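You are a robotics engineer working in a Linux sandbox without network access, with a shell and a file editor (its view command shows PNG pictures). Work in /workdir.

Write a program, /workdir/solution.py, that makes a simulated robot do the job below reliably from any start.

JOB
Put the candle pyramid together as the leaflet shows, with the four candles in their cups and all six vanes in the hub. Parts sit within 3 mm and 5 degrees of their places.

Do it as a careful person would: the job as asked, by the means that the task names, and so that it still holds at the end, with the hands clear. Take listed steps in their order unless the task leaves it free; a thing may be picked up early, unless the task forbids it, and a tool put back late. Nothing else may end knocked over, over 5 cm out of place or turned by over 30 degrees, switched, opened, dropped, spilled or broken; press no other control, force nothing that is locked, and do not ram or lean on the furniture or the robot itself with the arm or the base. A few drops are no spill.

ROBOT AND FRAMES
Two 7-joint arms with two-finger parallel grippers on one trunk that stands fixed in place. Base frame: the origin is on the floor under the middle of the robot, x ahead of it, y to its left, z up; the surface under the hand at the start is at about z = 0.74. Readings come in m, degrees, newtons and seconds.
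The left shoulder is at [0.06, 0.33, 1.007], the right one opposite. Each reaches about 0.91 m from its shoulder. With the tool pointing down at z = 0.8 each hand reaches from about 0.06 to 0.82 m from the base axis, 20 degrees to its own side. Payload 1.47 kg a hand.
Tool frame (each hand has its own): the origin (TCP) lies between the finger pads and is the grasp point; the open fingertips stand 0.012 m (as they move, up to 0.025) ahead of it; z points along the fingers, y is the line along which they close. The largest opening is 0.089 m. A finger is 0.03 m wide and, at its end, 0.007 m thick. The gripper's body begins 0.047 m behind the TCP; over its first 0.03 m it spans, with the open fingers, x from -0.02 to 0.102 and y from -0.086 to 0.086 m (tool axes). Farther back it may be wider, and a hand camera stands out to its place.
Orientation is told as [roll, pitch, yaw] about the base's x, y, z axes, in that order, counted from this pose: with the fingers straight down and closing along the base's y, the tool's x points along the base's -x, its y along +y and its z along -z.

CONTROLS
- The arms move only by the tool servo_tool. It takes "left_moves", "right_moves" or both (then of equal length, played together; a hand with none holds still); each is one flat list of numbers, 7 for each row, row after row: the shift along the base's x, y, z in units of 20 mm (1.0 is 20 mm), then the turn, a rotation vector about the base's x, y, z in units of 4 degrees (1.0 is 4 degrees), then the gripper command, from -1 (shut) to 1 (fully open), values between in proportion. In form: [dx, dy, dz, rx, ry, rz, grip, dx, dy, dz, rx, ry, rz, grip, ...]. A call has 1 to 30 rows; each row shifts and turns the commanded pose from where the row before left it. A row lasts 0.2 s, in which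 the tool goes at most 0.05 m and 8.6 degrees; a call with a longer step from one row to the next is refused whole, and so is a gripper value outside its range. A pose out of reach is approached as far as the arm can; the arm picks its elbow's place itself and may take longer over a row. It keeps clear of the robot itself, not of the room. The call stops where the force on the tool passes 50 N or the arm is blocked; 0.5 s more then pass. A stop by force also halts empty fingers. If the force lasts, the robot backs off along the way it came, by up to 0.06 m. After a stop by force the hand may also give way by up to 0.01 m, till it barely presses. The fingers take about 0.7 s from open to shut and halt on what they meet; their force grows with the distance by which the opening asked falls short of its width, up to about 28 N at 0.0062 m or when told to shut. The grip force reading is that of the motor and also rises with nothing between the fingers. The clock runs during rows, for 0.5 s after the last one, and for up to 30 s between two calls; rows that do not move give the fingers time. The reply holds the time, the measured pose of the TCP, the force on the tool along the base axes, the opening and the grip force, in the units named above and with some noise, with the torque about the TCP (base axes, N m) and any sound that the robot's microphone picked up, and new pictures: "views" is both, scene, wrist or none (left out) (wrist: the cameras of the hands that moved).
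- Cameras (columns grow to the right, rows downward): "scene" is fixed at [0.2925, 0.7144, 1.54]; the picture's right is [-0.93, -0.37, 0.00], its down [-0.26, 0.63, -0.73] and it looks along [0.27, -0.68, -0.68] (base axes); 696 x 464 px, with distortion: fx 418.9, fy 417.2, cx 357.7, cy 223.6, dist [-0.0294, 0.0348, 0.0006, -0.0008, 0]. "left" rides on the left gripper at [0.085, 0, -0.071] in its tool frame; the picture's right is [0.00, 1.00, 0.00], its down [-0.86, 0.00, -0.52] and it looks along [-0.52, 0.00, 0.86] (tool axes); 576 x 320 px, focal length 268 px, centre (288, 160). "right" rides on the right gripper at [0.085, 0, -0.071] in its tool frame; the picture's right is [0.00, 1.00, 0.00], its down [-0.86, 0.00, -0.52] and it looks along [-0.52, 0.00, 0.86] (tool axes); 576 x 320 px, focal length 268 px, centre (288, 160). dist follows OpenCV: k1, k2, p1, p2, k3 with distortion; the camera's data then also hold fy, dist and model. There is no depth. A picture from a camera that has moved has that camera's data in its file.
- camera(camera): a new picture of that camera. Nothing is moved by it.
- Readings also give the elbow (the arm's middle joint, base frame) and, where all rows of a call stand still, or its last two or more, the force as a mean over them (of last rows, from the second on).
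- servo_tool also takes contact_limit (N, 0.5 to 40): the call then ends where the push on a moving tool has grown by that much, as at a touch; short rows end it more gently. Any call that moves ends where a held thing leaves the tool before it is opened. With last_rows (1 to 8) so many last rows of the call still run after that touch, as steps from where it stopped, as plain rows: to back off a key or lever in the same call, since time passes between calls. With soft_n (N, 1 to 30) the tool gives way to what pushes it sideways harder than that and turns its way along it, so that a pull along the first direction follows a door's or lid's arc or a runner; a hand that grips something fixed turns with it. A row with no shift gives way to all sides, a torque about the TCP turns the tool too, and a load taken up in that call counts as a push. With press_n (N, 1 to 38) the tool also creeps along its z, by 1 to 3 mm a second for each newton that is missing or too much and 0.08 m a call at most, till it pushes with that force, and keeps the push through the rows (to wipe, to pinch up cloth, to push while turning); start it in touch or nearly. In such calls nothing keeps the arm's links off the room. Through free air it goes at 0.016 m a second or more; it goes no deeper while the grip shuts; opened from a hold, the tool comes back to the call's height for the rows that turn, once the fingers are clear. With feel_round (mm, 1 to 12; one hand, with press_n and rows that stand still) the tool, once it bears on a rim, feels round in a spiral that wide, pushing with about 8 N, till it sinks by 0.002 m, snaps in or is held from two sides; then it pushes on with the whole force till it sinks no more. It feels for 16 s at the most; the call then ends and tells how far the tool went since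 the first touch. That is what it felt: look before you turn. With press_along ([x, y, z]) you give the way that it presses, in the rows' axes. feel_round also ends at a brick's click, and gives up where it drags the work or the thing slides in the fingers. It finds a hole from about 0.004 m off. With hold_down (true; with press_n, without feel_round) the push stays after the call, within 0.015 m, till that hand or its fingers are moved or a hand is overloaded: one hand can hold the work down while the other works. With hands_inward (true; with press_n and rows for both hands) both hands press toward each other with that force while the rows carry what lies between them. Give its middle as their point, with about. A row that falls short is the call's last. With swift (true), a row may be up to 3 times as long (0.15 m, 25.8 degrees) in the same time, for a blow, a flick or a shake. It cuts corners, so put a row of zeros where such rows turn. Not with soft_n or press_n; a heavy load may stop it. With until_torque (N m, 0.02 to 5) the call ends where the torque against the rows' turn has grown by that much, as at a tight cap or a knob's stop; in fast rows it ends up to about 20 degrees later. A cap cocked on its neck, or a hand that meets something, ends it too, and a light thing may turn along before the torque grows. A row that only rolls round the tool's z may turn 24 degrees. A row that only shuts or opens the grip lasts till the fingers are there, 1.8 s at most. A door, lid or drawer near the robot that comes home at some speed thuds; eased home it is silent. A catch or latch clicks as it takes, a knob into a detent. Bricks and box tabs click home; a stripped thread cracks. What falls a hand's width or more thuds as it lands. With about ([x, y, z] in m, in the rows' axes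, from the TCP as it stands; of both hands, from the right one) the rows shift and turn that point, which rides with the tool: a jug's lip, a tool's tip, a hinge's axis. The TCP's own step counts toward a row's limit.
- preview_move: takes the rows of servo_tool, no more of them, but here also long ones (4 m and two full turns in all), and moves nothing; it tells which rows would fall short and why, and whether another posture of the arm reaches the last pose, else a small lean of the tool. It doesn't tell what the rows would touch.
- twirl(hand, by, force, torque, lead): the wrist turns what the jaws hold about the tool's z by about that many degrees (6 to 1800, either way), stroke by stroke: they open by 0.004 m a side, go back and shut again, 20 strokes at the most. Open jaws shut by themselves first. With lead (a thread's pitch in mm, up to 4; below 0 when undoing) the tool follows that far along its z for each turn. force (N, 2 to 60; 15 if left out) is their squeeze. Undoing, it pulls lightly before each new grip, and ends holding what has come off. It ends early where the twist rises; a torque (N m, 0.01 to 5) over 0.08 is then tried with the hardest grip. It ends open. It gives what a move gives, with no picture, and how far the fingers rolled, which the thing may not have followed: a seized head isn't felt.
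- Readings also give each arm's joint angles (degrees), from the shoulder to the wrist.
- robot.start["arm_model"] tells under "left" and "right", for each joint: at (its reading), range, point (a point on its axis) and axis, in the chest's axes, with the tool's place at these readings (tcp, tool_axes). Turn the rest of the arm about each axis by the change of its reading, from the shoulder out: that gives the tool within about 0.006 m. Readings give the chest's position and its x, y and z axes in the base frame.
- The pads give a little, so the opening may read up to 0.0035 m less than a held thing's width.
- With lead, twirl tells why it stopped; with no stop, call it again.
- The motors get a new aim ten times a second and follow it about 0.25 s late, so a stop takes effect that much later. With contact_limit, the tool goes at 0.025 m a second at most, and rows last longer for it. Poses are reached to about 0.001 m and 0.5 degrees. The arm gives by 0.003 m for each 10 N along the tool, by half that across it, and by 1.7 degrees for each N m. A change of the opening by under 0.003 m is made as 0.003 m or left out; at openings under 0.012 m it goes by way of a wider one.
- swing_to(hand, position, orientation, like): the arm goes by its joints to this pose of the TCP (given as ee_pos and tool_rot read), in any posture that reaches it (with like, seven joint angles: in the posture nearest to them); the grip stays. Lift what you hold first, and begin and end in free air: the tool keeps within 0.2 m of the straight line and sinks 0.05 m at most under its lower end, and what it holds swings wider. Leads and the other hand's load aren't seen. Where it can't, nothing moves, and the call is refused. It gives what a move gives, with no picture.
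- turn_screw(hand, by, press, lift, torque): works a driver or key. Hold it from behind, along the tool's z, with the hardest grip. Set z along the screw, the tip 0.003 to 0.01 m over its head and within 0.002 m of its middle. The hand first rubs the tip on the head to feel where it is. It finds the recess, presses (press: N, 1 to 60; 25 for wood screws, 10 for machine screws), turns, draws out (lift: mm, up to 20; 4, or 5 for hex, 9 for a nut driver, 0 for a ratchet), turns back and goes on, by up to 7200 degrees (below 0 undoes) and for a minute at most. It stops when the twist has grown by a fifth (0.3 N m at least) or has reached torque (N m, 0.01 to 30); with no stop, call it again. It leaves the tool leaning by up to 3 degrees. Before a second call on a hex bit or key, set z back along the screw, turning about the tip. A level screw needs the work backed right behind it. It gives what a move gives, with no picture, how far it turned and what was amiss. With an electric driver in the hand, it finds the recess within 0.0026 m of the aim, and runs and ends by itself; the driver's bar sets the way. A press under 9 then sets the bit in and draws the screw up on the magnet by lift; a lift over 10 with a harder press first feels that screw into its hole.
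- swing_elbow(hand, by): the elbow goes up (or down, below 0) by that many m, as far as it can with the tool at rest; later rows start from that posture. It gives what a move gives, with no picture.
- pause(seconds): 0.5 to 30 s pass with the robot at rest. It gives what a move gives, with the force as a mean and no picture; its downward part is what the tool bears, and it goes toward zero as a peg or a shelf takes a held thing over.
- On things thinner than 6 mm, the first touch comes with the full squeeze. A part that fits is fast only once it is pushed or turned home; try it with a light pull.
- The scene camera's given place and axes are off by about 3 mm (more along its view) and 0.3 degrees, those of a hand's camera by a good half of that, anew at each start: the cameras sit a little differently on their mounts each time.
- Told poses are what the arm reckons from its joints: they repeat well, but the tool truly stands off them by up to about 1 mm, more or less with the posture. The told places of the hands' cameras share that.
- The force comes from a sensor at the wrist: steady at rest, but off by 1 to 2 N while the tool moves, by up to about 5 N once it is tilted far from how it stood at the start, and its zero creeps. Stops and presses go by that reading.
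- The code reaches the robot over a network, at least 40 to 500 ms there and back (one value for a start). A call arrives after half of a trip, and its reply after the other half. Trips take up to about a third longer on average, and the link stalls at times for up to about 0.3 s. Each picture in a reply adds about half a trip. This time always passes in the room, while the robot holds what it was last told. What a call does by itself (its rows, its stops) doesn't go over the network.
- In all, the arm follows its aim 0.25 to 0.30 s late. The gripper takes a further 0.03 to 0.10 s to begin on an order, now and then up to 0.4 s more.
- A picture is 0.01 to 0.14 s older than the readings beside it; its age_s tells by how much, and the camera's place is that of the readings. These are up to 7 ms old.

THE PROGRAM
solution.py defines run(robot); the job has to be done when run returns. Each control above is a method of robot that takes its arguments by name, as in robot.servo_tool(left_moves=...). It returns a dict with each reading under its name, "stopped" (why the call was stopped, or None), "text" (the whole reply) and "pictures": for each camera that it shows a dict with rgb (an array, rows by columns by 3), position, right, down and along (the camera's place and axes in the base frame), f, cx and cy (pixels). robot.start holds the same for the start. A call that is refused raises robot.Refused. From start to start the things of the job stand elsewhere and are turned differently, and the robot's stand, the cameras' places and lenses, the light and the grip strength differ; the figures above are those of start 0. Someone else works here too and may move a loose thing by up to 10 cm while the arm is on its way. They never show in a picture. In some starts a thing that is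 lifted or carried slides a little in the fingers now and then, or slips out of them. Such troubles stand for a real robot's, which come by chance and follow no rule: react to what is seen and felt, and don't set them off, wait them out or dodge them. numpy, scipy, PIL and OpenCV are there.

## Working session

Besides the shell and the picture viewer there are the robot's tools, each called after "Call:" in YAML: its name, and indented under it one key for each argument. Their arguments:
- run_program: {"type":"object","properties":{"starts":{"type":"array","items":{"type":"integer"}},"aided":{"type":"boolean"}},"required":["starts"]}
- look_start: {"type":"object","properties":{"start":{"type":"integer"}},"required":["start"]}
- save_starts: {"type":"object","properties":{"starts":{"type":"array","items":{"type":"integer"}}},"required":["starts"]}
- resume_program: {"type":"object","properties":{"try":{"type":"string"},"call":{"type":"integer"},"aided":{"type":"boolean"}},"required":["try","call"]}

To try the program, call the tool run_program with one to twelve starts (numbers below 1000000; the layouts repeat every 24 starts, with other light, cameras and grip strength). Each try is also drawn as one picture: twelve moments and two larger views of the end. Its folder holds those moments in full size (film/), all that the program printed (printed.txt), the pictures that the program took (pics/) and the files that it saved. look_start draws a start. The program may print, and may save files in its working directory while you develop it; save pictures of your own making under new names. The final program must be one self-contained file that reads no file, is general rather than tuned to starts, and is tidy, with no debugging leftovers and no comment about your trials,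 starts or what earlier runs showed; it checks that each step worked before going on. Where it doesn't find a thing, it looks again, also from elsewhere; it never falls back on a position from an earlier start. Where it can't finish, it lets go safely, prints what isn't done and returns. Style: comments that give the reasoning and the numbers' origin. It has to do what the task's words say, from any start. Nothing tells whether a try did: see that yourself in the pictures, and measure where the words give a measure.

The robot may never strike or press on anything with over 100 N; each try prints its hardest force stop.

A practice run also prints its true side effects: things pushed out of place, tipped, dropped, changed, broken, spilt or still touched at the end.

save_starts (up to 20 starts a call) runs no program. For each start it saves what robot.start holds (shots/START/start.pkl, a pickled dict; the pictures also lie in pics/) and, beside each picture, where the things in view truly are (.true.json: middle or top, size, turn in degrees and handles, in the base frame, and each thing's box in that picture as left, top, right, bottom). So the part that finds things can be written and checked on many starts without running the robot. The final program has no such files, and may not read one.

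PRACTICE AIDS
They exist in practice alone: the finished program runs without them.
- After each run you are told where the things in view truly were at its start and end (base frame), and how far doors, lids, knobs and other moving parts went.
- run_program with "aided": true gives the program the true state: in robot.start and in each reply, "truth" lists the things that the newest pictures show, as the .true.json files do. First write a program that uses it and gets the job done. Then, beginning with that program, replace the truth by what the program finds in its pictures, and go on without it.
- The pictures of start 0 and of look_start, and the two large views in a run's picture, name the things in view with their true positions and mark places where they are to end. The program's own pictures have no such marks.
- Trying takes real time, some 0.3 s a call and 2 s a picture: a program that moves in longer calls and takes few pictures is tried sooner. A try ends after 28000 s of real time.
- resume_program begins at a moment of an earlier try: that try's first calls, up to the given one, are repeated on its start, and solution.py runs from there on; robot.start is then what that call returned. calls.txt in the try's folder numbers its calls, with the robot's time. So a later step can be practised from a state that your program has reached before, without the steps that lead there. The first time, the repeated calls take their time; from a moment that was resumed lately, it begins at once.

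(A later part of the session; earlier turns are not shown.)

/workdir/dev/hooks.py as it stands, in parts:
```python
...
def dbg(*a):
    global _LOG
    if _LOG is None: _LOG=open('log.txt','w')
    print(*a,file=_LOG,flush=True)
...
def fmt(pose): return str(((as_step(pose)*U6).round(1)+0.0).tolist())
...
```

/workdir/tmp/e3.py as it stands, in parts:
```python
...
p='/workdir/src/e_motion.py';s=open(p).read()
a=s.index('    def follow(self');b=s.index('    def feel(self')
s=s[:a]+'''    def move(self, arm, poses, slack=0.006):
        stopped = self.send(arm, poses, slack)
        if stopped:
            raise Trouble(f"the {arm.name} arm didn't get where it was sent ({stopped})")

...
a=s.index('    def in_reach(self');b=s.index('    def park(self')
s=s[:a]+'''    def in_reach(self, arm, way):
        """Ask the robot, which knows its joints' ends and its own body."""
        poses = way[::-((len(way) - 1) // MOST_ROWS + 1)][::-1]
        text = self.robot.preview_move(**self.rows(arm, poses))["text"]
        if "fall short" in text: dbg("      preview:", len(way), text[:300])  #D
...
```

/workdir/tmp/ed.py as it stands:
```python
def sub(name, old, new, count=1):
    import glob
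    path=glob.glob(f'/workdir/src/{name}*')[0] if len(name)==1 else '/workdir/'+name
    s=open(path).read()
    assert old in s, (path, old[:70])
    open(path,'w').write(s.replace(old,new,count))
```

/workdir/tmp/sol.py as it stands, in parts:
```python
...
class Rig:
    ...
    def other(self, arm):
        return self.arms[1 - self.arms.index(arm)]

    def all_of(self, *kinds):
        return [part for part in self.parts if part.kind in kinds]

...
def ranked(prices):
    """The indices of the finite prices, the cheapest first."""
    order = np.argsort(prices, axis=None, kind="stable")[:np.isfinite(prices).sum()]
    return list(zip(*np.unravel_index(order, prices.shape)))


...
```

Call:
run_program:
  starts: [8016,8017,8018,8019,8020,8021,8022,8023,8024,8026,8027,8029]

```text
start 8016: the program crashed; ended at 229 s after 127 calls; force stops 0; side effects: none; picture: runs/055_start8016/film.png
truly, at the start (base frame, m): pyramid base middle [0.532, -0.1, 0.764], turned -97.0 degrees; turntable middle [0.677, -0.291, 0.854], turned -89.0 degrees; wooden fir tree middle [0.518, -0.291, 0.777], turned 148.0 degrees; pillar middle [0.725, -0.403, 0.825], turned -65.0 degrees; pillar middle [0.746, -0.448, 0.825], turned -65.0 degrees; bridge bar middle [0.418, 0.136, 0.747], turned 54.0 degrees; candle middle [0.517, -0.398, 0.781], turned -89.0 degrees; candle middle [0.563, -0.398, 0.781], turned -89.0 degrees; candle middle [0.518, -0.444, 0.781], turned -89.0 degrees; candle middle [0.564, -0.444, 0.781], turned -89.0 degrees; vane hub middle [0.567, 0.102, 0.765], turned -98.0 degrees; vane middle [0.676, 0.446, 0.753], turned -10.0 degrees; vane middle [0.561, 0.2, 0.753], turned -171.0 degrees; vane middle [0.723, 0.221, 0.763],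 turned 0.0 degrees; vane middle [0.723, 0.169, 0.763], turned 0.0 degrees; vane middle [0.488, 0.361, 0.753], turned -148.0 degrees
truly, at the end (base frame, m): pyramid base middle [0.532, -0.1, 0.764], turned -97.0 degrees; turntable middle [0.532, -0.1, 0.873], turned -68.0 degrees; wooden fir tree middle [0.46, 0.081, 0.777], turned 81.0 degrees; pillar middle [0.725, -0.403, 0.825], turned -65.0 degrees; pillar middle [0.746, -0.448, 0.825], turned -65.0 degrees; bridge bar middle [0.418, 0.136, 0.747], turned 54.0 degrees; candle middle [0.517, -0.398, 0.781], turned -89.0 degrees; candle middle [0.563, -0.398, 0.781], turned -89.0 degrees; candle middle [0.518, -0.444, 0.781], turned -89.0 degrees; candle middle [0.564, -0.444, 0.781], turned -89.0 degrees; vane hub middle [0.567, 0.102, 0.765], turned -98.0 degrees; vane middle [0.676, 0.446, 0.753], turned -10.0 degrees; vane middle [0.561, 0.2, 0.753], turned -171.0 degrees; vane middle [0.723, 0.221, 0.763], turned 0.0 degrees; vane middle [0.723, 0.169, 0.763], turned 0.0 degrees; vane middle [0.488, 0.361, 0.753], turned -148.0 degrees
Not done; still to be put in: 1 x tree, 2 x pillar, 1 x bar, 4 x candle, 1 x hub, 6 x vane.
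Traceback (most recent call last):
  File "solution.py", line 2518, in run
    assemble(rig)
    ~~~~~~~~^^^^^
  File "solution.py", line 2485, in assemble
    next_part(rig, setbacks)
    ~~~~~~~~~^^^^^^^^^^^^^^^
  File "solution.py", line 2452, in next_part
    carry_out(rig, loose, Planner(rig, loose[0], free_seats(rig, kind)).plans)
    ~~~~~~~~~^^^^^^^^^^^^^^^^^^^^^^^^^^^^^^^^^^^^^^^^^^^^^^^^^^^^^^^^^^^^^^^^^
  File "solution.py", line 2412, in carry_out
    seat_part(rig, pass_on(rig, plan.arm, plan.second) if plan.second else plan.arm)
    ~~~~~~~~~^^^^^^^^^^^^^^^^^^^^^^^^^^^^^^^^^^^^^^^^^^^^^^^^^^^^^^^^^^^^^^^^^^^^^^^
  File "solution.py", line 2394, in seat_part
    seating = Seating(rig, arm)
  File "solution.py", line 2255, in __init__
    self.eyes = [arm] + [watcher] * watch(rig, watcher, round_mouth, stations)
                                    ~~~~~^^^^^^^^^^^^^^^^^^^^^^^^^^^^^^^^^^^^^
  File "solution.py", line 1997, in watch
    if any(rig.try_travel(arm, tool, FULL_OPENING) for tool in viewpoints(rig, arm, points, *others)[:5]):
                                                               ~~~~~~~~~~^^^^^^^^^^^^^^^^^^^^^^^^^^^
  File "solution.py", line 1984, in viewpoints
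    spare[fit] = rig.room(arm, tools[fit], FULL_OPENING, other_tool=(tool, other.opening))
                 ~~~~~~~~^^^^^^^^^^^^^^^^^^^^^^^^^^^^^^^^^^^^^^^^^^^^^^^^^^^^^^^^^^^^^^^^^
  File "solution.py", line 1328, in room
    spare = np.minimum(spare, (distance.reshape(len(tools), -1) - need).min(axis=1))
                               ~~~~~~~~~~~~~~~~^^^^^^^^^^^^^^^^
ValueError: cannot reshape array of size 0 into shape (0,newaxis)

start 8017: the program crashed; ended at 370 s after 235 calls; force stops 0; side effects: none; picture: runs/055_start8017/film.png
truly, at the start (base frame, m): pyramid base middle [0.547, -0.118, 0.764], turned -88.0 degrees; turntable middle [0.82, -0.184, 0.848], turned 140.0 degrees; wooden fir tree middle [0.315, -0.231, 0.777], turned -101.0 degrees; pillar middle [0.731, -0.456, 0.825], turned -87.0 degrees; pillar middle [0.733, -0.506, 0.825], turned -87.0 degrees; bridge bar middle [0.354, 0.234, 0.747], turned -50.0 degrees; candle middle [0.497, -0.4, 0.781], turned -97.0 degrees; candle middle [0.542, -0.405, 0.781], turned -97.0 degrees; candle middle [0.491, -0.446, 0.781], turned -97.0 degrees; candle middle [0.537, -0.451, 0.781], turned -97.0 degrees; vane hub middle [0.587, 0.126, 0.765], turned -96.0 degrees; vane middle [0.723, 0.325, 0.763], turned 0.0 degrees; vane middle [0.518, 0.234, 0.753], turned -6.0 degrees; vane middle [0.723, 0.221, 0.763], turned 0.0 degrees; vane middle [0.415, 0.059, 0.754], turned -158.0 degrees; vane middle [0.723, 0.117, 0.763], turned 0.0 degrees
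truly, at the end (base frame, m): pyramid base middle [0.547, -0.118, 0.764], turned -88.0 degrees; turntable middle [0.547, -0.118, 0.872], turned 154.0 degrees; wooden fir tree middle [0.548, -0.118, 0.855], turned 38.0 degrees; pillar middle [0.55, -0.196, 0.844], turned 48.0 degrees; pillar middle [0.544, -0.04, 0.845], turned -134.0 degrees; bridge bar middle [0.461, -0.32, 0.747], turned 0.0 degrees; candle middle [0.497, -0.4, 0.781], turned -97.0 degrees; candle middle [0.542, -0.405, 0.781], turned -97.0 degrees; candle middle [0.491, -0.446, 0.781], turned -97.0 degrees; candle middle [0.537, -0.451, 0.781], turned -97.0 degrees; vane hub middle [0.587, 0.126, 0.765], turned -96.0 degrees; vane middle [0.723, 0.325, 0.763], turned 0.0 degrees; vane middle [0.518, 0.234, 0.753], turned -6.0 degrees; vane middle [0.723, 0.221, 0.763], turned 0.0 degrees; vane middle [0.415, 0.059, 0.754], turned -158.0 degrees; vane middle [0.723, 0.117, 0.763], turned 0.0 degrees
Not done; still to be put in: 1 x bar, 4 x candle, 1 x hub, 6 x vane.
Traceback (most recent call last):
  File "solution.py", line 2518, in run
    assemble(rig)
    ~~~~~~~~^^^^^
  File "solution.py", line 2485, in assemble
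    next_part(rig, setbacks)
    ~~~~~~~~~^^^^^^^^^^^^^^^
  File "solution.py", line 2452, in next_part
    carry_out(rig, loose, Planner(rig, loose[0], free_seats(rig, kind)).plans)
    ~~~~~~~~~^^^^^^^^^^^^^^^^^^^^^^^^^^^^^^^^^^^^^^^^^^^^^^^^^^^^^^^^^^^^^^^^^
  File "solution.py", line 2412, in carry_out
    seat_part(rig, pass_on(rig, plan.arm, plan.second) if plan.second else plan.arm)
    ~~~~~~~~~^^^^^^^^^^^^^^^^^^^^^^^^^^^^^^^^^^^^^^^^^^^^^^^^^^^^^^^^^^^^^^^^^^^^^^^
  File "solution.py", line 2394, in seat_part
    seating = Seating(rig, arm)
  File "solution.py", line 2255, in __init__
    self.eyes = [arm] + [watcher] * watch(rig, watcher, round_mouth, stations)
                                    ~~~~~^^^^^^^^^^^^^^^^^^^^^^^^^^^^^^^^^^^^^
  File "solution.py", line 1997, in watch
    if any(rig.try_travel(arm, tool, FULL_OPENING) for tool in viewpoints(rig, arm, points, *others)[:5]):
                                                               ~~~~~~~~~~^^^^^^^^^^^^^^^^^^^^^^^^^^^
  File "solution.py", line 1984, in viewpoints
    spare[fit] = rig.room(arm, tools[fit], FULL_OPENING, other_tool=(tool, other.opening))
                 ~~~~~~~~^^^^^^^^^^^^^^^^^^^^^^^^^^^^^^^^^^^^^^^^^^^^^^^^^^^^^^^^^^^^^^^^^
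  File "solution.py", line 1328, in room
    spare = np.minimum(spare, (distance.reshape(len(tools), -1) - need).min(axis=1))
                               ~~~~~~~~~~~~~~~~^^^^^^^^^^^^^^^^
ValueError: cannot reshape array of size 0 into shape (0,newaxis)

start 8018: the program ran to its end; ended at 1223 s after 669 calls; force stops 0; side effects: none; picture: runs/055_start8018/film.png
truly, at the start (base frame, m): pyramid base middle [0.579, -0.061, 0.764], turned -83.0 degrees; turntable middle [0.829, -0.186, 0.848], turned 117.0 degrees; wooden fir tree middle [0.814, -0.367, 0.777], turned -143.0 degrees; pillar middle [0.678, -0.394, 0.825], turned -77.0 degrees; pillar middle [0.69, -0.443, 0.825], turned -77.0 degrees; bridge bar middle [0.423, 0.233, 0.747], turned -1.0 degrees; candle middle [0.438, -0.3, 0.781], turned -123.0 degrees; candle middle [0.477, -0.325, 0.781], turned -123.0 degrees; candle middle [0.413, -0.338, 0.781], turned -123.0 degrees; candle middle [0.451, -0.363, 0.781], turned -123.0 degrees; vane hub middle [0.496, 0.142, 0.765], turned -93.0 degrees; vane middle [0.838, 0.486, 0.753], turned 2.0 degrees; vane middle [0.709, 0.346, 0.763], turned 0.0 degrees; vane middle [0.709, 0.294, 0.763], turned 0.0 degrees; vane middle [0.709, 0.242, 0.763], turned 0.0 degrees; vane middle [0.394, 0.323, 0.753], turned 130.0 degrees
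truly, at the end (base frame, m): pyramid base middle [0.579, -0.06, 0.764], turned -83.0 degrees; turntable middle [0.579, -0.061, 0.872], turned 146.0 degrees; wooden fir tree middle [0.579, -0.061, 0.855], turned -124.0 degrees; pillar middle [0.589, -0.138, 0.844], turned 82.0 degrees; pillar middle [0.57, 0.017, 0.844], turned -38.0 degrees; bridge bar middle [0.579, -0.061, 0.914], turned 97.0 degrees; candle middle [0.508, -0.017, 0.799], turned -80.0 degrees; candle middle [0.638, -0.002, 0.799], turned -149.0 degrees; candle middle [0.52, -0.119, 0.799], turned 57.0 degrees; candle middle [0.651, -0.103, 0.799], turned 141.0 degrees; vane hub middle [0.579, -0.061, 0.966], turned -97.0 degrees; vane middle [0.652, -0.03, 0.966], turned 23.0 degrees; vane middle [0.589, 0.018, 0.966], turned 83.0 degrees; vane middle [0.569, -0.139, 0.965], turned -97.0 degrees; vane middle [0.506, -0.092, 0.965], turned -157.0 degrees; vane middle [0.642, -0.108, 0.966], turned -37.0 degrees
The candle pyramid is put together.

start 8019: the program ran to its end; ended at 1119 s after 654 calls; force stops 0; side effects: none; picture: runs/055_start8019/film.png
truly, at the start (base frame, m): pyramid base middle [0.448, -0.117, 0.764], turned 41.0 degrees; turntable middle [0.84, -0.173, 0.848], turned -115.0 degrees; wooden fir tree middle [0.482, -0.476, 0.777], turned 76.0 degrees; pillar middle [0.695, -0.382, 0.825], turned -111.0 degrees; pillar middle [0.677, -0.429, 0.825], turned -111.0 degrees; bridge bar middle [0.46, 0.18, 0.747], turned -75.0 degrees; candle middle [0.54, -0.34, 0.781], turned -100.0 degrees; candle middle [0.585, -0.347, 0.781], turned -100.0 degrees; candle middle [0.532, -0.385, 0.781], turned -100.0 degrees; candle middle [0.577,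 -0.393, 0.781], turned -100.0 degrees; vane hub middle [0.571, 0.207, 0.765], turned -74.0 degrees; vane middle [0.669, 0.409, 0.753], turned 22.0 degrees; vane middle [0.718, 0.317, 0.763], turned -2.0 degrees; vane middle [0.717, 0.265, 0.763], turned -2.0 degrees; vane middle [0.715, 0.213, 0.763], turned -2.0 degrees; vane middle [0.437, 0.344, 0.753], turned 180.0 degrees
truly, at the end (base frame, m): pyramid base middle [0.448, -0.117, 0.764], turned 41.0 degrees; turntable middle [0.447, -0.117, 0.872], turned -79.0 degrees; wooden fir tree middle [0.447, -0.118, 0.855], turned -131.0 degrees; pillar middle [0.506, -0.065, 0.844], turned 11.0 degrees; pillar middle [0.389, -0.169, 0.844], turned -94.0 degrees; bridge bar middle [0.448, -0.117, 0.914], turned -138.0 degrees; candle middle [0.453, -0.2, 0.799], turned 80.0 degrees; candle middle [0.53, -0.132, 0.799], turned -159.0 degrees; candle middle [0.443, -0.034, 0.799], turned -6.0 degrees; candle middle [0.366, -0.102, 0.799], turned 138.0 degrees; vane hub middle [0.447, -0.117, 0.966], turned -153.0 degrees; vane middle [0.451, -0.038, 0.965], turned 87.0 degrees; vane middle [0.442, -0.196, 0.966], turned -93.0 degrees; vane middle [0.517, -0.081, 0.966], turned 27.0 degrees; vane middle [0.376, -0.153, 0.965], turned -153.0 degrees; vane middle [0.38, -0.073, 0.965], turned 147.0 degrees
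The candle pyramid is put together.

start 8020: the program ran to its end; ended at 1160 s after 624 calls; force stops 0; side effects: none; picture: runs/055_start8020/film.png
truly, at the start (base frame, m): pyramid base middle [0.417, -0.061, 0.764], turned 11.0 degrees; turntable middle [0.803, -0.25, 0.838], turned -5.0 degrees; wooden fir tree middle [0.537, -0.401, 0.777], turned 175.0 degrees; pillar middle [0.693, -0.402, 0.825], turned -117.0 degrees; pillar middle [0.671, -0.446, 0.825], turned -117.0 degrees; bridge bar middle [0.412, 0.208, 0.747], turned -84.0 degrees; candle middle [0.4, -0.351, 0.781], turned -52.0 degrees; candle middle [0.436, -0.323, 0.781], turned -52.0 degrees; candle middle [0.428, -0.387, 0.781], turned -52.0 degrees; candle middle [0.465, -0.359, 0.781], turned -52.0 degrees; vane hub middle [0.508, 0.163, 0.765], turned -110.0 degrees; vane middle [0.723, 0.375, 0.763], turned 0.0 degrees; vane middle [0.688, 0.473, 0.753], turned -23.0 degrees; vane middle [0.504, 0.302, 0.753], turned 52.0 degrees; vane middle [0.723, 0.219, 0.763], turned 0.0 degrees; vane middle [0.723, 0.167, 0.763], turned 0.0 degrees
truly, at the end (base frame, m): pyramid base middle [0.417, -0.061, 0.764], turned 11.0 degrees; turntable middle [0.417, -0.061, 0.872], turned 64.0 degrees; wooden fir tree middle [0.417, -0.061, 0.855], turned 123.0 degrees; pillar middle [0.494, -0.046, 0.844], turned 131.0 degrees; pillar middle [0.34, -0.076, 0.844], turned 161.0 degrees; bridge bar middle [0.417, -0.061, 0.914], turned -169.0 degrees; candle middle [0.38, -0.135, 0.799], turned -102.0 degrees; candle middle [0.354, -0.006, 0.799], turned 49.0 degrees; candle middle [0.454, 0.013, 0.799], turned 60.0 degrees; candle middle [0.48, -0.115, 0.799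], turned -79.0 degrees; vane hub middle [0.418, -0.062, 0.966], turned -168.0 degrees; vane middle [0.442, 0.014, 0.966], turned 72.0 degrees; vane middle [0.365, -0.003, 0.966], turned 132.0 degrees; vane middle [0.34, -0.078, 0.966], turned -168.0 degrees; vane middle [0.495, -0.045, 0.966], turned 12.0 degrees; vane middle [0.394, -0.137, 0.965], turned -108.0 degrees
The candle pyramid is put together.

start 8021: the program ran to its end; ended at 1227 s after 728 calls; force stops 0; side effects: none; picture: runs/055_start8021/film.png
truly, at the start (base frame, m): pyramid base middle [0.665, 0.038, 0.764], turned -87.0 degrees; turntable middle [0.548, -0.376, 0.848], turned 176.0 degrees; wooden fir tree middle [0.443, 0.048, 0.777], turned -111.0 degrees; pillar middle [0.814, -0.282, 0.825], turned -93.0 degrees; pillar middle [0.811, -0.332, 0.825], turned -93.0 degrees; bridge bar middle [0.535, 0.3, 0.747], turned -87.0 degrees; candle middle [0.543, -0.225, 0.781], turned -69.0 degrees; candle middle [0.586, -0.208, 0.781], turned -69.0 degrees; candle middle [0.56, -0.267, 0.781], turned -69.0 degrees; candle middle [0.603, -0.251, 0.781], turned -69.0 degrees; vane hub middle [0.62, 0.243, 0.765], turned -90.0 degrees; vane middle [0.725, 0.583, 0.753], turned -168.0 degrees; vane middle [0.527, 0.456, 0.753], turned 152.0 degrees; vane middle [0.762, 0.383, 0.763], turned 4.0 degrees; vane middle [0.765, 0.331, 0.763], turned 4.0 degrees; vane middle [0.769, 0.279, 0.763], turned 4.0 degrees
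truly, at the end (base frame, m): pyramid base middle [0.665, 0.038, 0.764], turned -87.0 degrees; turntable middle [0.665, 0.038, 0.872], turned 125.0 degrees; wooden fir tree middle [0.664, 0.038, 0.855], turned 132.0 degrees; pillar middle [0.661, 0.116, 0.844], turned -57.0 degrees; pillar middle [0.669, -0.04, 0.844], turned -57.0 degrees; bridge bar middle [0.665, 0.037, 0.914], turned -87.0 degrees; candle middle [0.728, 0.092, 0.799], turned -162.0 degrees; candle middle [0.732, -0.01, 0.799], turned 105.0 degrees; candle middle [0.602, -0.016, 0.799], turned 89.0 degrees; candle middle [0.597, 0.086, 0.799], turned 171.0 degrees; vane hub middle [0.665, 0.038, 0.966], turned -57.0 degrees; vane middle [0.63, -0.033, 0.965], turned -117.0 degrees; vane middle [0.586, 0.034, 0.966], turned -177.0 degrees; vane middle [0.744, 0.042, 0.965], turned 3.0 degrees; vane middle [0.709, -0.028, 0.965], turned -57.0 degrees
The candle pyramid is put together.

start 8022: the program ran to its end; ended at 1420 s after 756 calls; force stops 0; side effects: none; picture: runs/055_start8022/film.png
truly, at the start (base frame, m): pyramid base middle [0.658, -0.006, 0.764], turned -83.0 degrees; turntable middle [0.742, -0.212, 0.854], turned -84.0 degrees; wooden fir tree middle [0.504, -0.198, 0.777], turned 73.0 degrees; pillar middle [0.797, -0.344, 0.825], turned -125.0 degrees; pillar middle [0.768, -0.385, 0.825], turned -125.0 degrees; bridge bar middle [0.42, 0.144, 0.747], turned 50.0 degrees; candle middle [0.472, -0.278, 0.781], turned -111.0 degrees; candle middle [0.514, -0.295, 0.781], turned -111.0 degrees; candle middle [0.455, -0.321, 0.781], turned -111.0 degrees; candle middle [0.498, -0.338, 0.781], turned -111.0 degrees; vane hub middle [0.612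, 0.28, 0.765], turned -58.0 degrees; vane middle [0.541, 0.426, 0.754], turned -87.0 degrees; vane middle [0.773, 0.373, 0.763], turned 0.0 degrees; vane middle [0.756, 0.532, 0.753], turned 99.0 degrees; vane middle [0.773, 0.269, 0.763], turned 0.0 degrees; vane middle [0.773, 0.217, 0.763], turned 0.0 degrees
truly, at the end (base frame, m): pyramid base middle [0.658, -0.006, 0.764], turned -83.0 degrees; turntable middle [0.658, -0.006, 0.872], turned -159.0 degrees; wooden fir tree middle [0.658, -0.007, 0.855], turned 44.0 degrees; pillar middle [0.648, 0.071, 0.844], turned -174.0 degrees; pillar middle [0.668, -0.084, 0.844], turned -98.0 degrees; bridge bar middle [0.658, -0.006, 0.914], turned 97.0 degrees; candle middle [0.6, -0.065, 0.799], turned 3.0 degrees; candle middle [0.587, 0.037, 0.799], turned 7.0 degrees; candle middle [0.716, 0.053, 0.799], turned -107.0 degrees; candle middle [0.729, -0.048, 0.799], turned -101.0 degrees; vane hub middle [0.659, -0.007, 0.966], turned 128.0 degrees; vane middle [0.629, -0.08, 0.965], turned -112.0 degrees; vane middle [0.609, 0.055, 0.966], turned 128.0 degrees; vane middle [0.688, 0.067, 0.966], turned 68.0 degrees; vane middle [0.737, 0.004, 0.965], turned 8.0 degrees; vane middle [0.707, -0.069, 0.965], turned -52.0 degrees
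Setback: the vane has rolled over where it was laid down.
The candle pyramid is put together.

start 8023: the program ran to its end; ended at 1237 s after 726 calls; force stops 0; side effects: none; picture: runs/055_start8023/film.png
truly, at the start (base frame, m): pyramid base middle [0.559, -0.1, 0.764], turned -86.0 degrees; turntable middle [0.74, -0.311, 0.854], turned -111.0 degrees; wooden fir tree middle [0.368, -0.131, 0.777], turned -21.0 degrees; pillar middle [0.703, -0.461, 0.825], turned -122.0 degrees; pillar middle [0.676, -0.503, 0.825], turned -122.0 degrees; bridge bar middle [0.396, 0.16, 0.747], turned 39.0 degrees; candle middle [0.468, -0.351, 0.781], turned -57.0 degrees; candle middle [0.507, -0.327, 0.781], turned -57.0 degrees; candle middle [0.493, -0.39, 0.781], turned -57.0 degrees; candle middle [0.532, -0.365, 0.781], turned -57.0 degrees; vane hub middle [0.583, 0.166, 0.765], turned -12.0 degrees; vane middle [0.723, 0.325, 0.763], turned 0.0 degrees; vane middle [0.758, 0.439, 0.753], turned 7.0 degrees; vane middle [0.723, 0.221, 0.763], turned 0.0 degrees; vane middle [0.723, 0.169, 0.763], turned 0.0 degrees; vane middle [0.471, 0.29, 0.753], turned 145.0 degrees
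truly, at the end (base frame, m): pyramid base middle [0.559, -0.1, 0.764], turned -86.0 degrees; turntable middle [0.559, -0.099, 0.872], turned 170.0 degrees; wooden fir tree middle [0.56, -0.099, 0.855], turned -108.0 degrees; pillar middle [0.554, -0.022, 0.844], turned 168.0 degrees; pillar middle [0.564, -0.178, 0.844], turned -86.0 degrees; bridge bar middle [0.559, -0.099, 0.914], turned 94.0 degrees; candle middle [0.628, -0.146, 0.799], turned -128.0 degrees; candle middle [0.497, -0.155, 0.799], turned 144.0 degrees; candle middle [0.49, -0.053, 0.799], turned 171.0 degrees; candle middle [0.621, -0.044, 0.799], turned -93.0 degrees; vane hub middle [0.56, -0.098, 0.966], turned 48.0 degrees; vane middle [0.507, -0.157, 0.967], turned -132.0 degrees; vane middle [0.584, -0.173, 0.966], turned -72.0 degrees; vane middle [0.637, -0.114, 0.965], turned -12.0 degrees; vane middle [0.613, -0.039, 0.964], turned 48.0 degrees; candle block middle [0.5, -0.358, 0.75], turned -57.0 degrees
Setback: the vane has slipped out of the left hand.
The candle pyramid is put together.

start 8024: the program ran to its end; ended at 1828 s after 957 calls; force stops 0; side effects: none; picture: runs/055_start8024/film.png
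truly, at the start (base frame, m): pyramid base middle [0.655, -0.048, 0.764], turned -85.0 degrees; turntable middle [0.906, -0.214, 0.848], turned 31.0 degrees; wooden fir tree middle [0.521, -0.252, 0.777], turned -177.0 degrees; pillar middle [0.708, -0.407, 0.825], turned -67.0 degrees; pillar middle [0.727, -0.453, 0.825], turned -67.0 degrees; bridge bar middle [0.38, 0.132, 0.747], turned 90.0 degrees; candle middle [0.517, -0.326, 0.781], turned -93.0 degrees; candle middle [0.563, -0.328, 0.781], turned -93.0 degrees; candle middle [0.515, -0.371, 0.781], turned -93.0 degrees; candle middle [0.561, -0.374, 0.781], turned -93.0 degrees; vane hub middle [0.615, 0.166, 0.765], turned -101.0 degrees; vane middle [0.789, 0.407, 0.753], turned -101.0 degrees; vane middle [0.622, 0.358, 0.753], turned -40.0 degrees; vane middle [0.773, 0.271, 0.763], turned 0.0 degrees; vane middle [0.773, 0.219, 0.763], turned 0.0 degrees; vane middle [0.773, 0.167, 0.763], turned 0.0 degrees
truly, at the end (base frame, m): pyramid base middle [0.655, -0.048, 0.764], turned -85.0 degrees; turntable middle [0.655, -0.048, 0.872], turned 107.0 degrees; wooden fir tree middle [0.654, -0.049, 0.855], turned 93.0 degrees; pillar middle [0.662, -0.126, 0.844], turned 89.0 degrees; pillar middle [0.648, 0.029, 0.844], turned -115.0 degrees; bridge bar middle [0.655, -0.048, 0.914], turned -85.0 degrees; candle middle [0.725, -0.093, 0.799], turned -94.0 degrees; candle middle [0.594, -0.105, 0.799], turned -24.0 degrees; candle middle [0.585, -0.003, 0.799], turned -14.0 degrees; vane hub middle [0.655, -0.048, 0.966], turned -26.0 degrees; vane middle [0.584, -0.013, 0.965], turned 154.0 degrees; vane middle [0.589, -0.092, 0.966], turned -146.0 degrees; vane middle [0.72, -0.004, 0.965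], turned 34.0 degrees; vane middle [0.725, -0.083, 0.966], turned -26.0 degrees; vane middle [0.649, 0.031, 0.965], turned 94.0 degrees; vane middle [0.66, -0.127, 0.966], turned -86.0 degrees
Setback: the vane has rolled over where it was laid down.
Setback: the vane has slipped out of the left hand.
Setback: found no way to a seat for the vane.
The candle pyramid is put together.

start 8026: the program ran to its end; ended at 1896 s after 1004 calls; force stops 0; side effects: none; picture: runs/055_start8026/film.png
truly, at the start (base frame, m): pyramid base middle [0.627, -0.099, 0.764], turned -87.0 degrees; turntable middle [0.89, -0.262, 0.848], turned -73.0 degrees; wooden fir tree middle [0.394, -0.446, 0.777], turned -119.0 degrees; pillar middle [0.721, -0.47, 0.825], turned -111.0 degrees; pillar middle [0.703, -0.517, 0.825], turned -111.0 degrees; bridge bar middle [0.498, 0.125, 0.747], turned -86.0 degrees; candle middle [0.508, -0.335, 0.781], turned -97.0 degrees; candle middle [0.553, -0.341, 0.781], turned -97.0 degrees; candle middle [0.502, -0.381, 0.781], turned -97.0 degrees; candle middle [0.547, -0.387, 0.781], turned -97.0 degrees; vane hub middle [0.392, 0.037, 0.765], turned -104.0 degrees; vane middle [0.765, 0.325, 0.763], turned 1.0 degrees; vane middle [0.766, 0.273, 0.763], turned 1.0 degrees; vane middle [0.778, 0.439, 0.753], turned 56.0 degrees; vane middle [0.767, 0.169, 0.763], turned 1.0 degrees; vane middle [0.545, 0.316, 0.753], turned 71.0 degrees
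truly, at the end (base frame, m): pyramid base middle [0.627, -0.099, 0.764], turned -87.0 degrees; turntable middle [0.628, -0.1, 0.872], turned 4.0 degrees; wooden fir tree middle [0.628, -0.099, 0.855], turned 22.0 degrees; pillar middle [0.623, -0.022, 0.844], turned -132.0 degrees; pillar middle [0.631, -0.177, 0.844], turned -71.0 degrees; bridge bar middle [0.627, -0.1, 0.914], turned -87.0 degrees; candle middle [0.564, -0.153, 0.799], turned -32.0 degrees; candle middle [0.559, -0.052, 0.799], turned 5.0 degrees; candle middle [0.694, -0.148, 0.799], turned -149.0 degrees; candle middle [0.69, -0.045, 0.799], turned -124.0 degrees; vane hub middle [0.628, -0.1, 0.966], turned -87.0 degrees; vane middle [0.695, -0.057, 0.965], turned 33.0 degrees; vane middle [0.558, -0.064, 0.966], turned 153.0 degrees; vane middle [0.632, -0.179, 0.965], turned -87.0 degrees; vane middle [0.698, -0.136, 0.965], turned -27.0 degrees; vane middle [0.562, -0.143, 0.966], turned -147.0 degrees
Setback: the hub isn't where it was seen.
Setback: the vane has rolled over where it was laid down.
Setback: the vane isn't where it was seen.
Setback: the vane isn't where it was seen.
Setback: the vane has rolled over where it was laid down.
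The candle pyramid is put together.

start 8027: the program ran to its end; ended at 1178 s after 671 calls; force stops 0; side effects: none; picture: runs/055_start8027/film.png
truly, at the start (base frame, m): pyramid base middle [0.544, 0.008, 0.764], turned -90.0 degrees; turntable middle [0.698, -0.216, 0.854], turned -106.0 degrees; wooden fir tree middle [0.445, -0.163, 0.777], turned -43.0 degrees; pillar middle [0.776, -0.337, 0.825], turned -111.0 degrees; pillar middle [0.758, -0.384, 0.825], turned -111.0 degrees; bridge bar middle [0.441, 0.31, 0.747], turned 76.0 degrees; candle middle [0.539, -0.329, 0.781], turned -87.0 degrees; candle middle [0.585, -0.326, 0.781], turned -87.0 degrees; candle middle [0.542, -0.375, 0.781], turned -87.0 degrees; candle middle [0.588, -0.372, 0.781], turned -87.0 degrees; vane hub middle [0.584, 0.344, 0.765], turned 1.0 degrees; vane middle [0.688, 0.511, 0.753], turned -45.0 degrees; vane middle [0.723, 0.373, 0.763], turned 0.0 degrees; vane middle [0.723, 0.321, 0.763], turned 0.0 degrees; vane middle [0.723, 0.269, 0.763], turned 0.0 degrees; vane middle [0.723, 0.217, 0.763], turned 0.0 degrees
truly, at the end (base frame, m): pyramid base middle [0.544, 0.008, 0.764], turned -90.0 degrees; turntable middle [0.544, 0.008, 0.872], turned -78.0 degrees; wooden fir tree middle [0.545, 0.008, 0.855], turned -154.0 degrees; pillar middle [0.544, 0.086, 0.844], turned -165.0 degrees; pillar middle [0.545, -0.07, 0.844], turned -74.0 degrees; bridge bar middle [0.545, 0.008, 0.914], turned 90.0 degrees; candle middle [0.61, -0.043, 0.799], turned 143.0 degrees; candle middle [0.479, 0.059, 0.799], turned -19.0 degrees; candle middle [0.479, -0.044, 0.799], turned 75.0 degrees; candle middle [0.61, 0.06, 0.799], turned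 159.0 degrees; vane hub middle [0.544, 0.007, 0.966], turned -59.0 degrees; vane middle [0.504, 0.075, 0.966], turned 121.0 degrees; vane middle [0.585, -0.061, 0.965], turned -59.0 degrees; vane middle [0.465, 0.007, 0.966], turned -179.0 degrees
Setback: the vane has slipped out of the left hand.
The candle pyramid is put together.

start 8029: the program ran to its end; ended at 1541 s after 939 calls; force stops 0; side effects: none; picture: runs/055_start8029/film.png
truly, at the start (base frame, m): pyramid base middle [0.642, -0.008, 0.764], turned -92.0 degrees; turntable middle [0.454, -0.282, 0.848], turned -104.0 degrees; wooden fir tree middle [0.581, -0.177, 0.777], turned 156.0 degrees; pillar middle [0.734, -0.359, 0.825], turned -100.0 degrees; pillar middle [0.725, -0.408, 0.825], turned -100.0 degrees; bridge bar middle [0.547, 0.385, 0.747], turned -168.0 degrees; candle middle [0.59, -0.295, 0.781], turned -90.0 degrees; candle middle [0.636, -0.294, 0.781], turned -90.0 degrees; candle middle [0.59, -0.341, 0.781], turned -90.0 degrees; candle middle [0.636, -0.34, 0.781], turned -90.0 degrees; vane hub middle [0.54, 0.181, 0.765], turned -121.0 degrees; vane middle [0.831, 0.52, 0.753], turned 52.0 degrees; vane middle [0.768, 0.364, 0.763], turned 0.0 degrees; vane middle [0.768, 0.312, 0.763], turned 0.0 degrees; vane middle [0.683, 0.466, 0.753], turned -85.0 degrees; vane middle [0.767, 0.208, 0.763], turned 0.0 degrees
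truly, at the end (base frame, m): pyramid base middle [0.642, -0.008, 0.764], turned -92.0 degrees; turntable middle [0.642, -0.007, 0.872], turned 72.0 degrees; wooden fir tree middle [0.642, -0.006, 0.855], turned 58.0 degrees; pillar middle [0.644, 0.07, 0.844], turned -62.0 degrees; pillar middle [0.64, -0.085, 0.844], turned -62.0 degrees; bridge bar middle [0.642, -0.007, 0.914], turned -92.0 degrees; candle middle [0.578, 0.045, 0.799], turned 16.0 degrees; candle middle [0.575, -0.057, 0.799], turned -27.0 degrees; candle middle [0.706, -0.06, 0.799], turned -55.0 degrees; candle middle [0.709, 0.042, 0.799], turned -151.0 degrees; vane hub middle [0.642, -0.006, 0.966], turned -46.0 degrees; vane middle [0.621, -0.082, 0.966], turned -106.0 degrees; vane middle [0.697, -0.063, 0.966], turned -46.0 degrees; vane middle [0.719, 0.013, 0.965], turned 14.0 degrees; vane middle [0.587, 0.05, 0.965], turned 134.0 degrees; vane middle [0.664, 0.07, 0.965], turned 74.0 degrees
Setback: the turntable isn't where it was seen.
Setback: can't find the turntable.
Setback: the vane has rolled over where it was laid down.
The candle pyramid is put together.
```

```bash
cd /workdir && sed -n 1968,2078p solution.py; grep -n "\.room(" solution.py; grep -n "def posture" -A50 solution.py | head -120
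```

```text
def viewpoints(rig, arm, points, other_tools, distances=(0.18, 0.23, 0.3)):
    """Tool poses from which the arm's camera sees these points well, the best first. They keep clear
    of the other hand at each of `other_tools`. They look along the line that its fingers close on,
    which shows what its own camera can't: how far away things are, and how a held part has swung."""
    centre, other = points.mean(axis=0), rig.other(arm)
    tools = np.array([looking(centre, distance, azimuth, lean) for distance in distances
                      for azimuth in range(0, 360, 15) for lean in (-75, -65, -50, -35, 0, 20)])
    eyes = (tools @ CAMERA)[:, :3, 3]
    prices = 15 * np.linalg.norm(eyes - centre, axis=1) - 4 * np.abs(unit(eyes - centre) @ other.tool[:3, 1])
    strain = arm.posture(tools).strain
    prices += 2 * strain ** 2
    for tool in other_tools:
        fit = np.isfinite(prices) & (strain < 0.9)
        spare = np.zeros(len(tools))
        spare[fit] = rig.room(arm, tools[fit], FULL_OPENING, other_tool=(tool, other.opening))
        prices[spare < 0.012] = np.inf
    best = [index for (index,) in ranked(prices)[:60]]
    for index in best:
        hidden = np.zeros(len(points), bool)
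        for shape, pose in rig.blockers() + other.outline:
            hidden |= shape.hides(carry(inverse(pose), points), carry(inverse(pose), eyes[index]))
        prices[index] += 8 * hidden.mean()
    return tools[sorted(best, key=lambda index: prices[index])]


def watch(rig, arm, points, *others):
    """Bring the free hand's camera to bear on the points. Tells whether it could."""
    if any(rig.try_travel(arm, tool, FULL_OPENING) for tool in viewpoints(rig, arm, points, *others)[:5]):
        return True
    rig.park(arm)
    return False


def look_over(rig, spots):
    """Pictures of the mat from each free hand, taken from higher up where the pyramid is in the way."""
    views = {arm: [] for arm in rig.arms if not arm.held}
    for arm in rig.arms:
        rig.park(arm)
    for arm in views:
        rig.set_opening(arm, FULL_OPENING)
        for x, y, distance, azimuth, lean in spots:
            for more in (0, 0.04, 0.08):
                tool = looking((x, y * arm.side, TABLE), distance + more, azimuth * arm.side, lean)
                if rig.room(arm, tool[None], FULL_OPENING)[0] > 0.02 and rig.try_travel(arm, tool):
                    views[arm].append(rig.snap(arm))
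                    break
        rig.park(arm)
    return views


def calibrate(rig, by_arm):
    """Find how each camera sits on its hand."""
    for views in by_arm.values():
        fit_mount(views)
    base = Search(Votes(sum(by_arm.values(), [])), "base").best([])
    for arm, views in by_arm.items():
        arm.mount, fit = fit_mount(views, base.part if base.quality > 1 else None)


def still_there(rig, votes, part):
    views = [view for view in votes.nearest_views(part, rig.blockers(part)) if np.linalg.norm(view.eye - part.middle) < 0.6]
    if views and part.kind == "hub" and part.seat:
        find_rotor(rig, views)
    # Seated parts hide each other from above; they are checked from close by while the work goes on.
    if not views or part.seat or any(arm.held is part for arm in rig.arms):
        return True
    return borne_out(rig, views, part, refit(rig, views, [part], reach=4)[part])


def survey(rig):
    """Bring the list of things up to date: keep those that are still there, and search for the rest."""
    views = []
    for spots in (SURVEY, SECOND_LOOK):
        by_arm = look_over(rig, spots)
        if rig.mat is None:
            calibrate(rig, by_arm)
        views += sum(by_arm.values(), [])
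        votes = Votes(views)
        rig.mat = rig.mat or votes.mat_corners()
        votes.claim_beyond(*rig.mat)
        for base in rig.all_of("base"):
            if not still_there(rig, votes, base):
                found = Search(votes, "base").best([])
                if found.quality > 0.7:
                    displace(rig, base, max(found.part.pose @ spins("bar"), key=lambda pose: pose[:3, 0] @ base.pose[:3, 0]))
        known = rig.all_of("leaflet", "base") or list(filter(None, [votes.leaflet()]))
        # A part may have been missed because its holder was placed wrongly, so a second look finds these anew.
        trusted = rig.all_of(*STEPS, *HOLDERS) if spots is SURVEY else rig.all_of(*STEPS)
        known += [part for part in trusted if still_there(rig, votes, part)]
        take_stock(votes, known)
        rig.parts = known
        for part in rig.all_of(*STEPS):
            settle(part)
        if all(len(rig.all_of(kind)) >= count for kind, count in KIT.items()):
            break


# ---------------------------------------------------------------------------
# Handling the parts.
# ---------------------------------------------------------------------------

def backed_off(tool, distance=STAND_OFF):
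    return tool @ shift(z=-distance)


def steps_along(way, size):
    """Offsets that cover this way in even steps of at most this size."""
    count = int(np.linalg.norm(way) / size) + 1
    return np.outer(np.arange(1, count + 1) / count, way)
1201:        self.end_room = np.minimum(self.room(self.ends), 0.012) - 0.002
1210:        return np.cumprod(self.room(poses) >= wanted).sum() if len(poses) else 0
1310:            return np.concatenate([self.room(arm, half, opening, ignore, loaded, other_tool)
1343:            spare = self.room(arm, tools[fit], opening, **surroundings)
1680:        if all(rig.room(arm, np.array([pose @ grip.tool, pose @ grip.tool @ shift(z=-STAND_OFF)]), grip.opening,
1984:        spare[fit] = rig.room(arm, tools[fit], FULL_OPENING, other_tool=(tool, other.opening))
2013:                if rig.room(arm, tool[None], FULL_OPENING)[0] > 0.02 and rig.try_travel(arm, tool):
1106:    def posture(self, tools):
1107-        """The elbow-up posture for each of an array of tool poses."""
1108-        def across(v, axis):
1109-            return unit(v - np.sum(v * axis, axis=-1, keepdims=True) * axis)
1110-
1111-        tool_x, tool_z = tools[:, :3, 0], tools[:, :3, 2]
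1112-        flange = tools[:, :3, 3] - WRIST_TO_TCP * tool_z
1113-        offset = across(flange - self.shoulder, tool_z)
1114-        # The wrist's sideways offset lies in the plane of forearm and tool, so iterate.
1115-        for _ in range(12):
1116-            wrist = flange - WRIST_OFFSET * offset
1117-            span = np.linalg.norm(wrist - self.shoulder, axis=1, keepdims=True)
1118-            line = (wrist - self.shoulder) / span
1119-            along = np.clip((UPPER_ARM ** 2 - FOREARM ** 2 + span ** 2) / (2 * span), -UPPER_ARM, UPPER_ARM)
1120-            above = across(UP, line)
1121-            elbow = self.shoulder + along * line + np.sqrt(UPPER_ARM ** 2 - along ** 2) * above
1122-            link = unit(wrist - elbow)
1123-            axis = np.cos(FOREARM_BEND) * link + np.sin(FOREARM_BEND) * np.cross(np.cross(above, line), link)
1124-            previous, offset = offset, unit(offset + across(axis, tool_z))
1125-        roll = np.degrees(np.arctan2(np.sum(np.cross(offset, tool_x) * tool_z, axis=1),
1126-                                     np.sum(offset * tool_x, axis=1)))
1127-        bend = angle_between(axis, tool_z)
1128-        out, from_other = (np.hypot(*(wrist - self.shoulder * (1, side, 1))[:, :2].T) for side in (1, -1))
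1129-        strain = np.max([(span[:, 0] - 0.56) / (UPPER_ARM + FOREARM - 0.006 - 0.56),  # stretched out
1130-                         (0.22 - out) / 0.08,  # folded over the shoulder
1131-                         (0.33 - from_other) / 0.08,  # up against the other arm's shoulder
1132-                         (np.abs(roll) - 110) / (ROLL_LIMIT - 110),
1133-                         (35 - bend) / 20, (bend - 120) / 30,  # the wrist straight or doubled up
1134-                         (offset[:, 2] * -1 - 0.5) / 0.3,  # the wrist flipped over
1135-                         angle_between(previous, offset) / 1.0,
1136-                         np.zeros(len(tools))], axis=0)
1137-        return Posture(strain, roll, elbow, wrist)
1138-
1139-    def spheres(self, tools, opening):
1140-        """Centres of the spheres that fill hand and arm for each pose, their radii and room."""
1141-        hand, posture = hand_spheres(round(opening, 3)), self.posture(tools)
1142-        centres = np.einsum("nij,kj->nki", tools[:, :3, :3], hand[:, :3]) + tools[:, None, :3, 3]
1143-        flange = tools[:, :3, 3] - WRIST_TO_TCP * tools[:, :3, 2]
1144-        links = [flange] + [posture.wrist + share * (posture.elbow - posture.wrist) for share in np.linspace(0, 1, 6)]
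1145-        links += [(posture.elbow + self.shoulder) / 2]
1146-        radii = [0.048, 0.07] + [0.06] * 6
1147-        return (np.concatenate([centres, np.stack(links, axis=1)], axis=1),
1148-                np.r_[hand[:, 3], radii], np.r_[hand[:, 4], [0.015] * len(links)])
1149-
1150-
1151-@functools.lru_cache(maxsize=None)
1152-def part_spheres(kind):
1153-    """Small spheres over a part's surface, for checking where it is carried."""
1154-    shape = SHAPES[kind]
1155-    points = np.vstack([shape.corners, shape.surface[0]])
1156-    return points[np.unique(np.round(points / 0.014), axis=0, return_index=True)[1]]
```

```bash
cd /workdir && python3 tmp/m.py 3 0.68 $(ls runs/055_start8016/film/*.png | tail -4 | head -3) $(ls runs/055_start8017/film/*.png | tail -4 | head -3); ls runs/055_start801[67]/film | tr '\n' ' '; tail -22 runs/055_start8016/calls.txt | tr '\n' ';'; echo; tail -22 runs/055_start8017/calls.txt | tr '\n' ';'; echo; grep -n "^def viewpoints" -A34 src/g_look.py | grep "#D"; grep -n "self.eyes = " -A3 src/h_work.py; grep -h "eyes\|watch" runs/046_*/log.txt runs/054_*/log.txt | cut -c1-60 | sed 's/[-0-9.]\{3,\}//g' | sort | uniq -c | sort -rn | head
```

```text
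runs/055_start8016/film: 00_0s.png 01_14s.png 02_30s.png 03_42s.png 04_87s.png 05_99s.png 06_118s.png 07_133s.png 08_159s.png 09_181s.png 10_214s.png 11_229s.png  runs/055_start8017/film: 00_0s.png 01_17s.png 02_39s.png 03_76s.png 04_95s.png 05_121s.png 06_155s.png 07_188s.png 08_233s.png 09_280s.png 10_329s.png 11_370s.png 106 187.8 s servo_tool;107 189.5 s servo_tool;108 192.0 s servo_tool;109 193.4 s pause;110 194.0 s preview_move;111 194.1 s preview_move;112 200.8 s servo_tool;113 200.9 s preview_move;114 203.0 s servo_tool;115 204.2 s preview_move;116 207.8 s servo_tool;117 211.3 s servo_tool;118 213.9 s servo_tool;119 215.4 s servo_tool;120 217.1 s servo_tool;121 219.9 s servo_tool;122 220.1 s camera;123 220.3 s preview_move;124 220.4 s preview_move;125 227.1 s servo_tool;126 227.2 s preview_move;127 229.3 s servo_tool;
214 327.4 s servo_tool;215 327.5 s preview_move;216 329.3 s servo_tool;217 329.4 s camera;218 330.9 s pause;219 332.7 s servo_tool;220 335.7 s servo_tool;221 337.3 s servo_tool;222 339.7 s servo_tool;223 341.1 s pause;224 341.4 s preview_move;225 346.8 s servo_tool;226 348.4 s preview_move;227 354.6 s servo_tool;228 358.0 s servo_tool;229 360.6 s servo_tool;230 362.0 s servo_tool;231 363.4 s servo_tool;232 366.2 s servo_tool;233 366.3 s camera;234 366.4 s preview_move;235 369.8 s servo_tool;
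193:        self.eyes = [arm] + [watcher] * watch(rig, watcher, round_mouth, stations)
194-
195-    def tool_at(self, height):
196-        return way_in(self.rig, self.part, self.seat, height) @ inverse(self.arm.hold)
```

View /workdir/tmp/v.png

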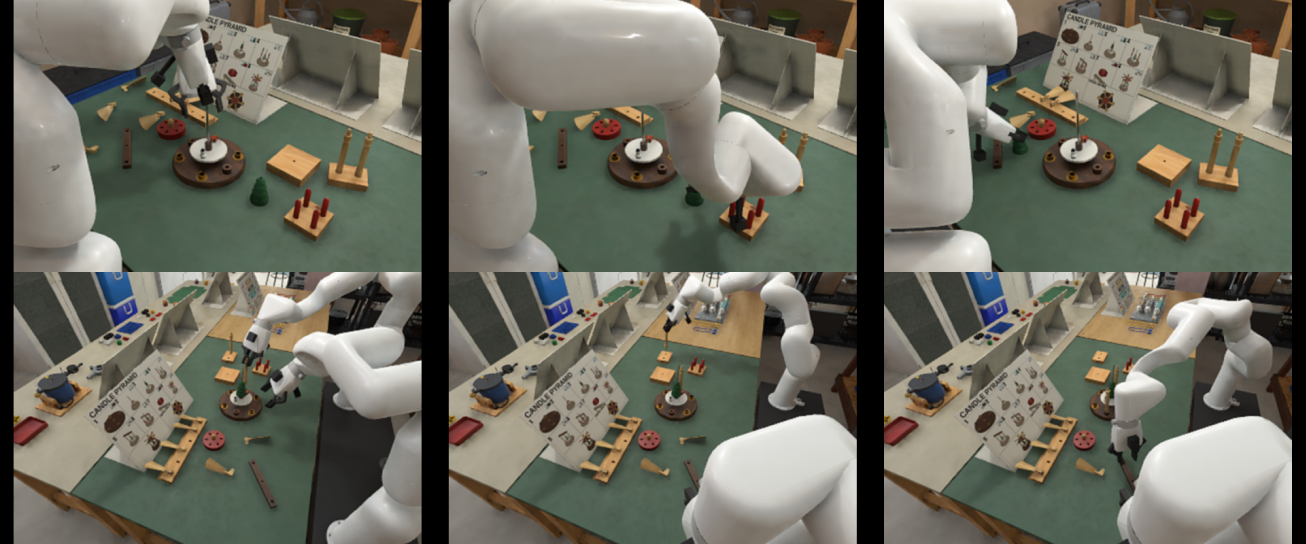

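```bash
cd /workdir && grep -n "^def ranked" -A6 src/*.py; grep -n "watch(" src/*.py; python3 - <<'E'
import sys; sys.path.insert(0,'tmp')
from ed import sub
sub('g','''    for tool in other_tools:
        fit = np.isfinite(prices) & (strain < 0.9)
        spare = np.zeros(len(tools))
''','''    for tool in other_tools:
        fit = np.isfinite(prices) & (strain < 0.9)
        _left.append(int(fit.sum()))  #D
        if not fit.any():
            dbg("   VIEWPOINTS none", _left, fmt(other.tool), other.opening)  #D
            _pk.dump(dict(parts=[(p.kind, p.pose) for p in rig.parts], arm=arm.name, tools=[a.tool for a in rig.arms], openings=[a.opening for a in rig.arms], points=points, others=other_tools, start={k: v for k, v in rig.robot.start.items() if k != "pictures"}), open("noview.pkl", "wb"))  #D
            return []
        spare = np.zeros(len(tools))
''')
sub('g','''    prices += 2 * strain ** 2
    for tool in other_tools:''','''    prices += 2 * strain ** 2
    _left = []  #D
    for tool in other_tools:''')
sub('g','''    best = [index for (index,) in ranked(prices)[:60]]
''','''    best = [index for (index,) in ranked(prices)[:60]]
    dbg("   VIEWPOINTS", int(np.isfinite(prices).sum()), distances, other.held and other.held.kind)  #D
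''')
E
cat > dev/tobar.py <<'E'
class _Done(Exception): pass
_cp=checkpoint;_run=run
def checkpoint(rig):
    _cp(rig)
    if any(p.seat for p in rig.all_of('bar')): raise _Done()
def run(robot):
    try: _run(robot)
    except _Done: pass
E
python3 build.py dev/tobar.py
```

```text
src/f_plan.py:185:def ranked(prices):
src/f_plan.py-186-    """The indices of the finite prices, the cheapest first."""
src/f_plan.py-187-    order = np.argsort(prices, axis=None, kind="stable")[:np.isfinite(prices).sum()]
src/f_plan.py-188-    return list(zip(*np.unravel_index(order, prices.shape)))
src/f_plan.py-189-
src/f_plan.py-190-
src/f_plan.py-191-def hands_apart(first, second):
src/g_look.py:182:def watch(rig, arm, points, *others):
src/h_work.py:193:        self.eyes = [arm] + [watcher] * watch(rig, watcher, round_mouth, stations)
src/h_work.py:329:            watch(self.rig, self.arm, carry(self.seat.pose, self.part.shape.surface[0][:120]), [self.rig.other(self.arm).tool])
src/h_work.py:405:            if watch(rig, arm, points, [rig.other(arm).tool], (0.28, 0.34)):
```

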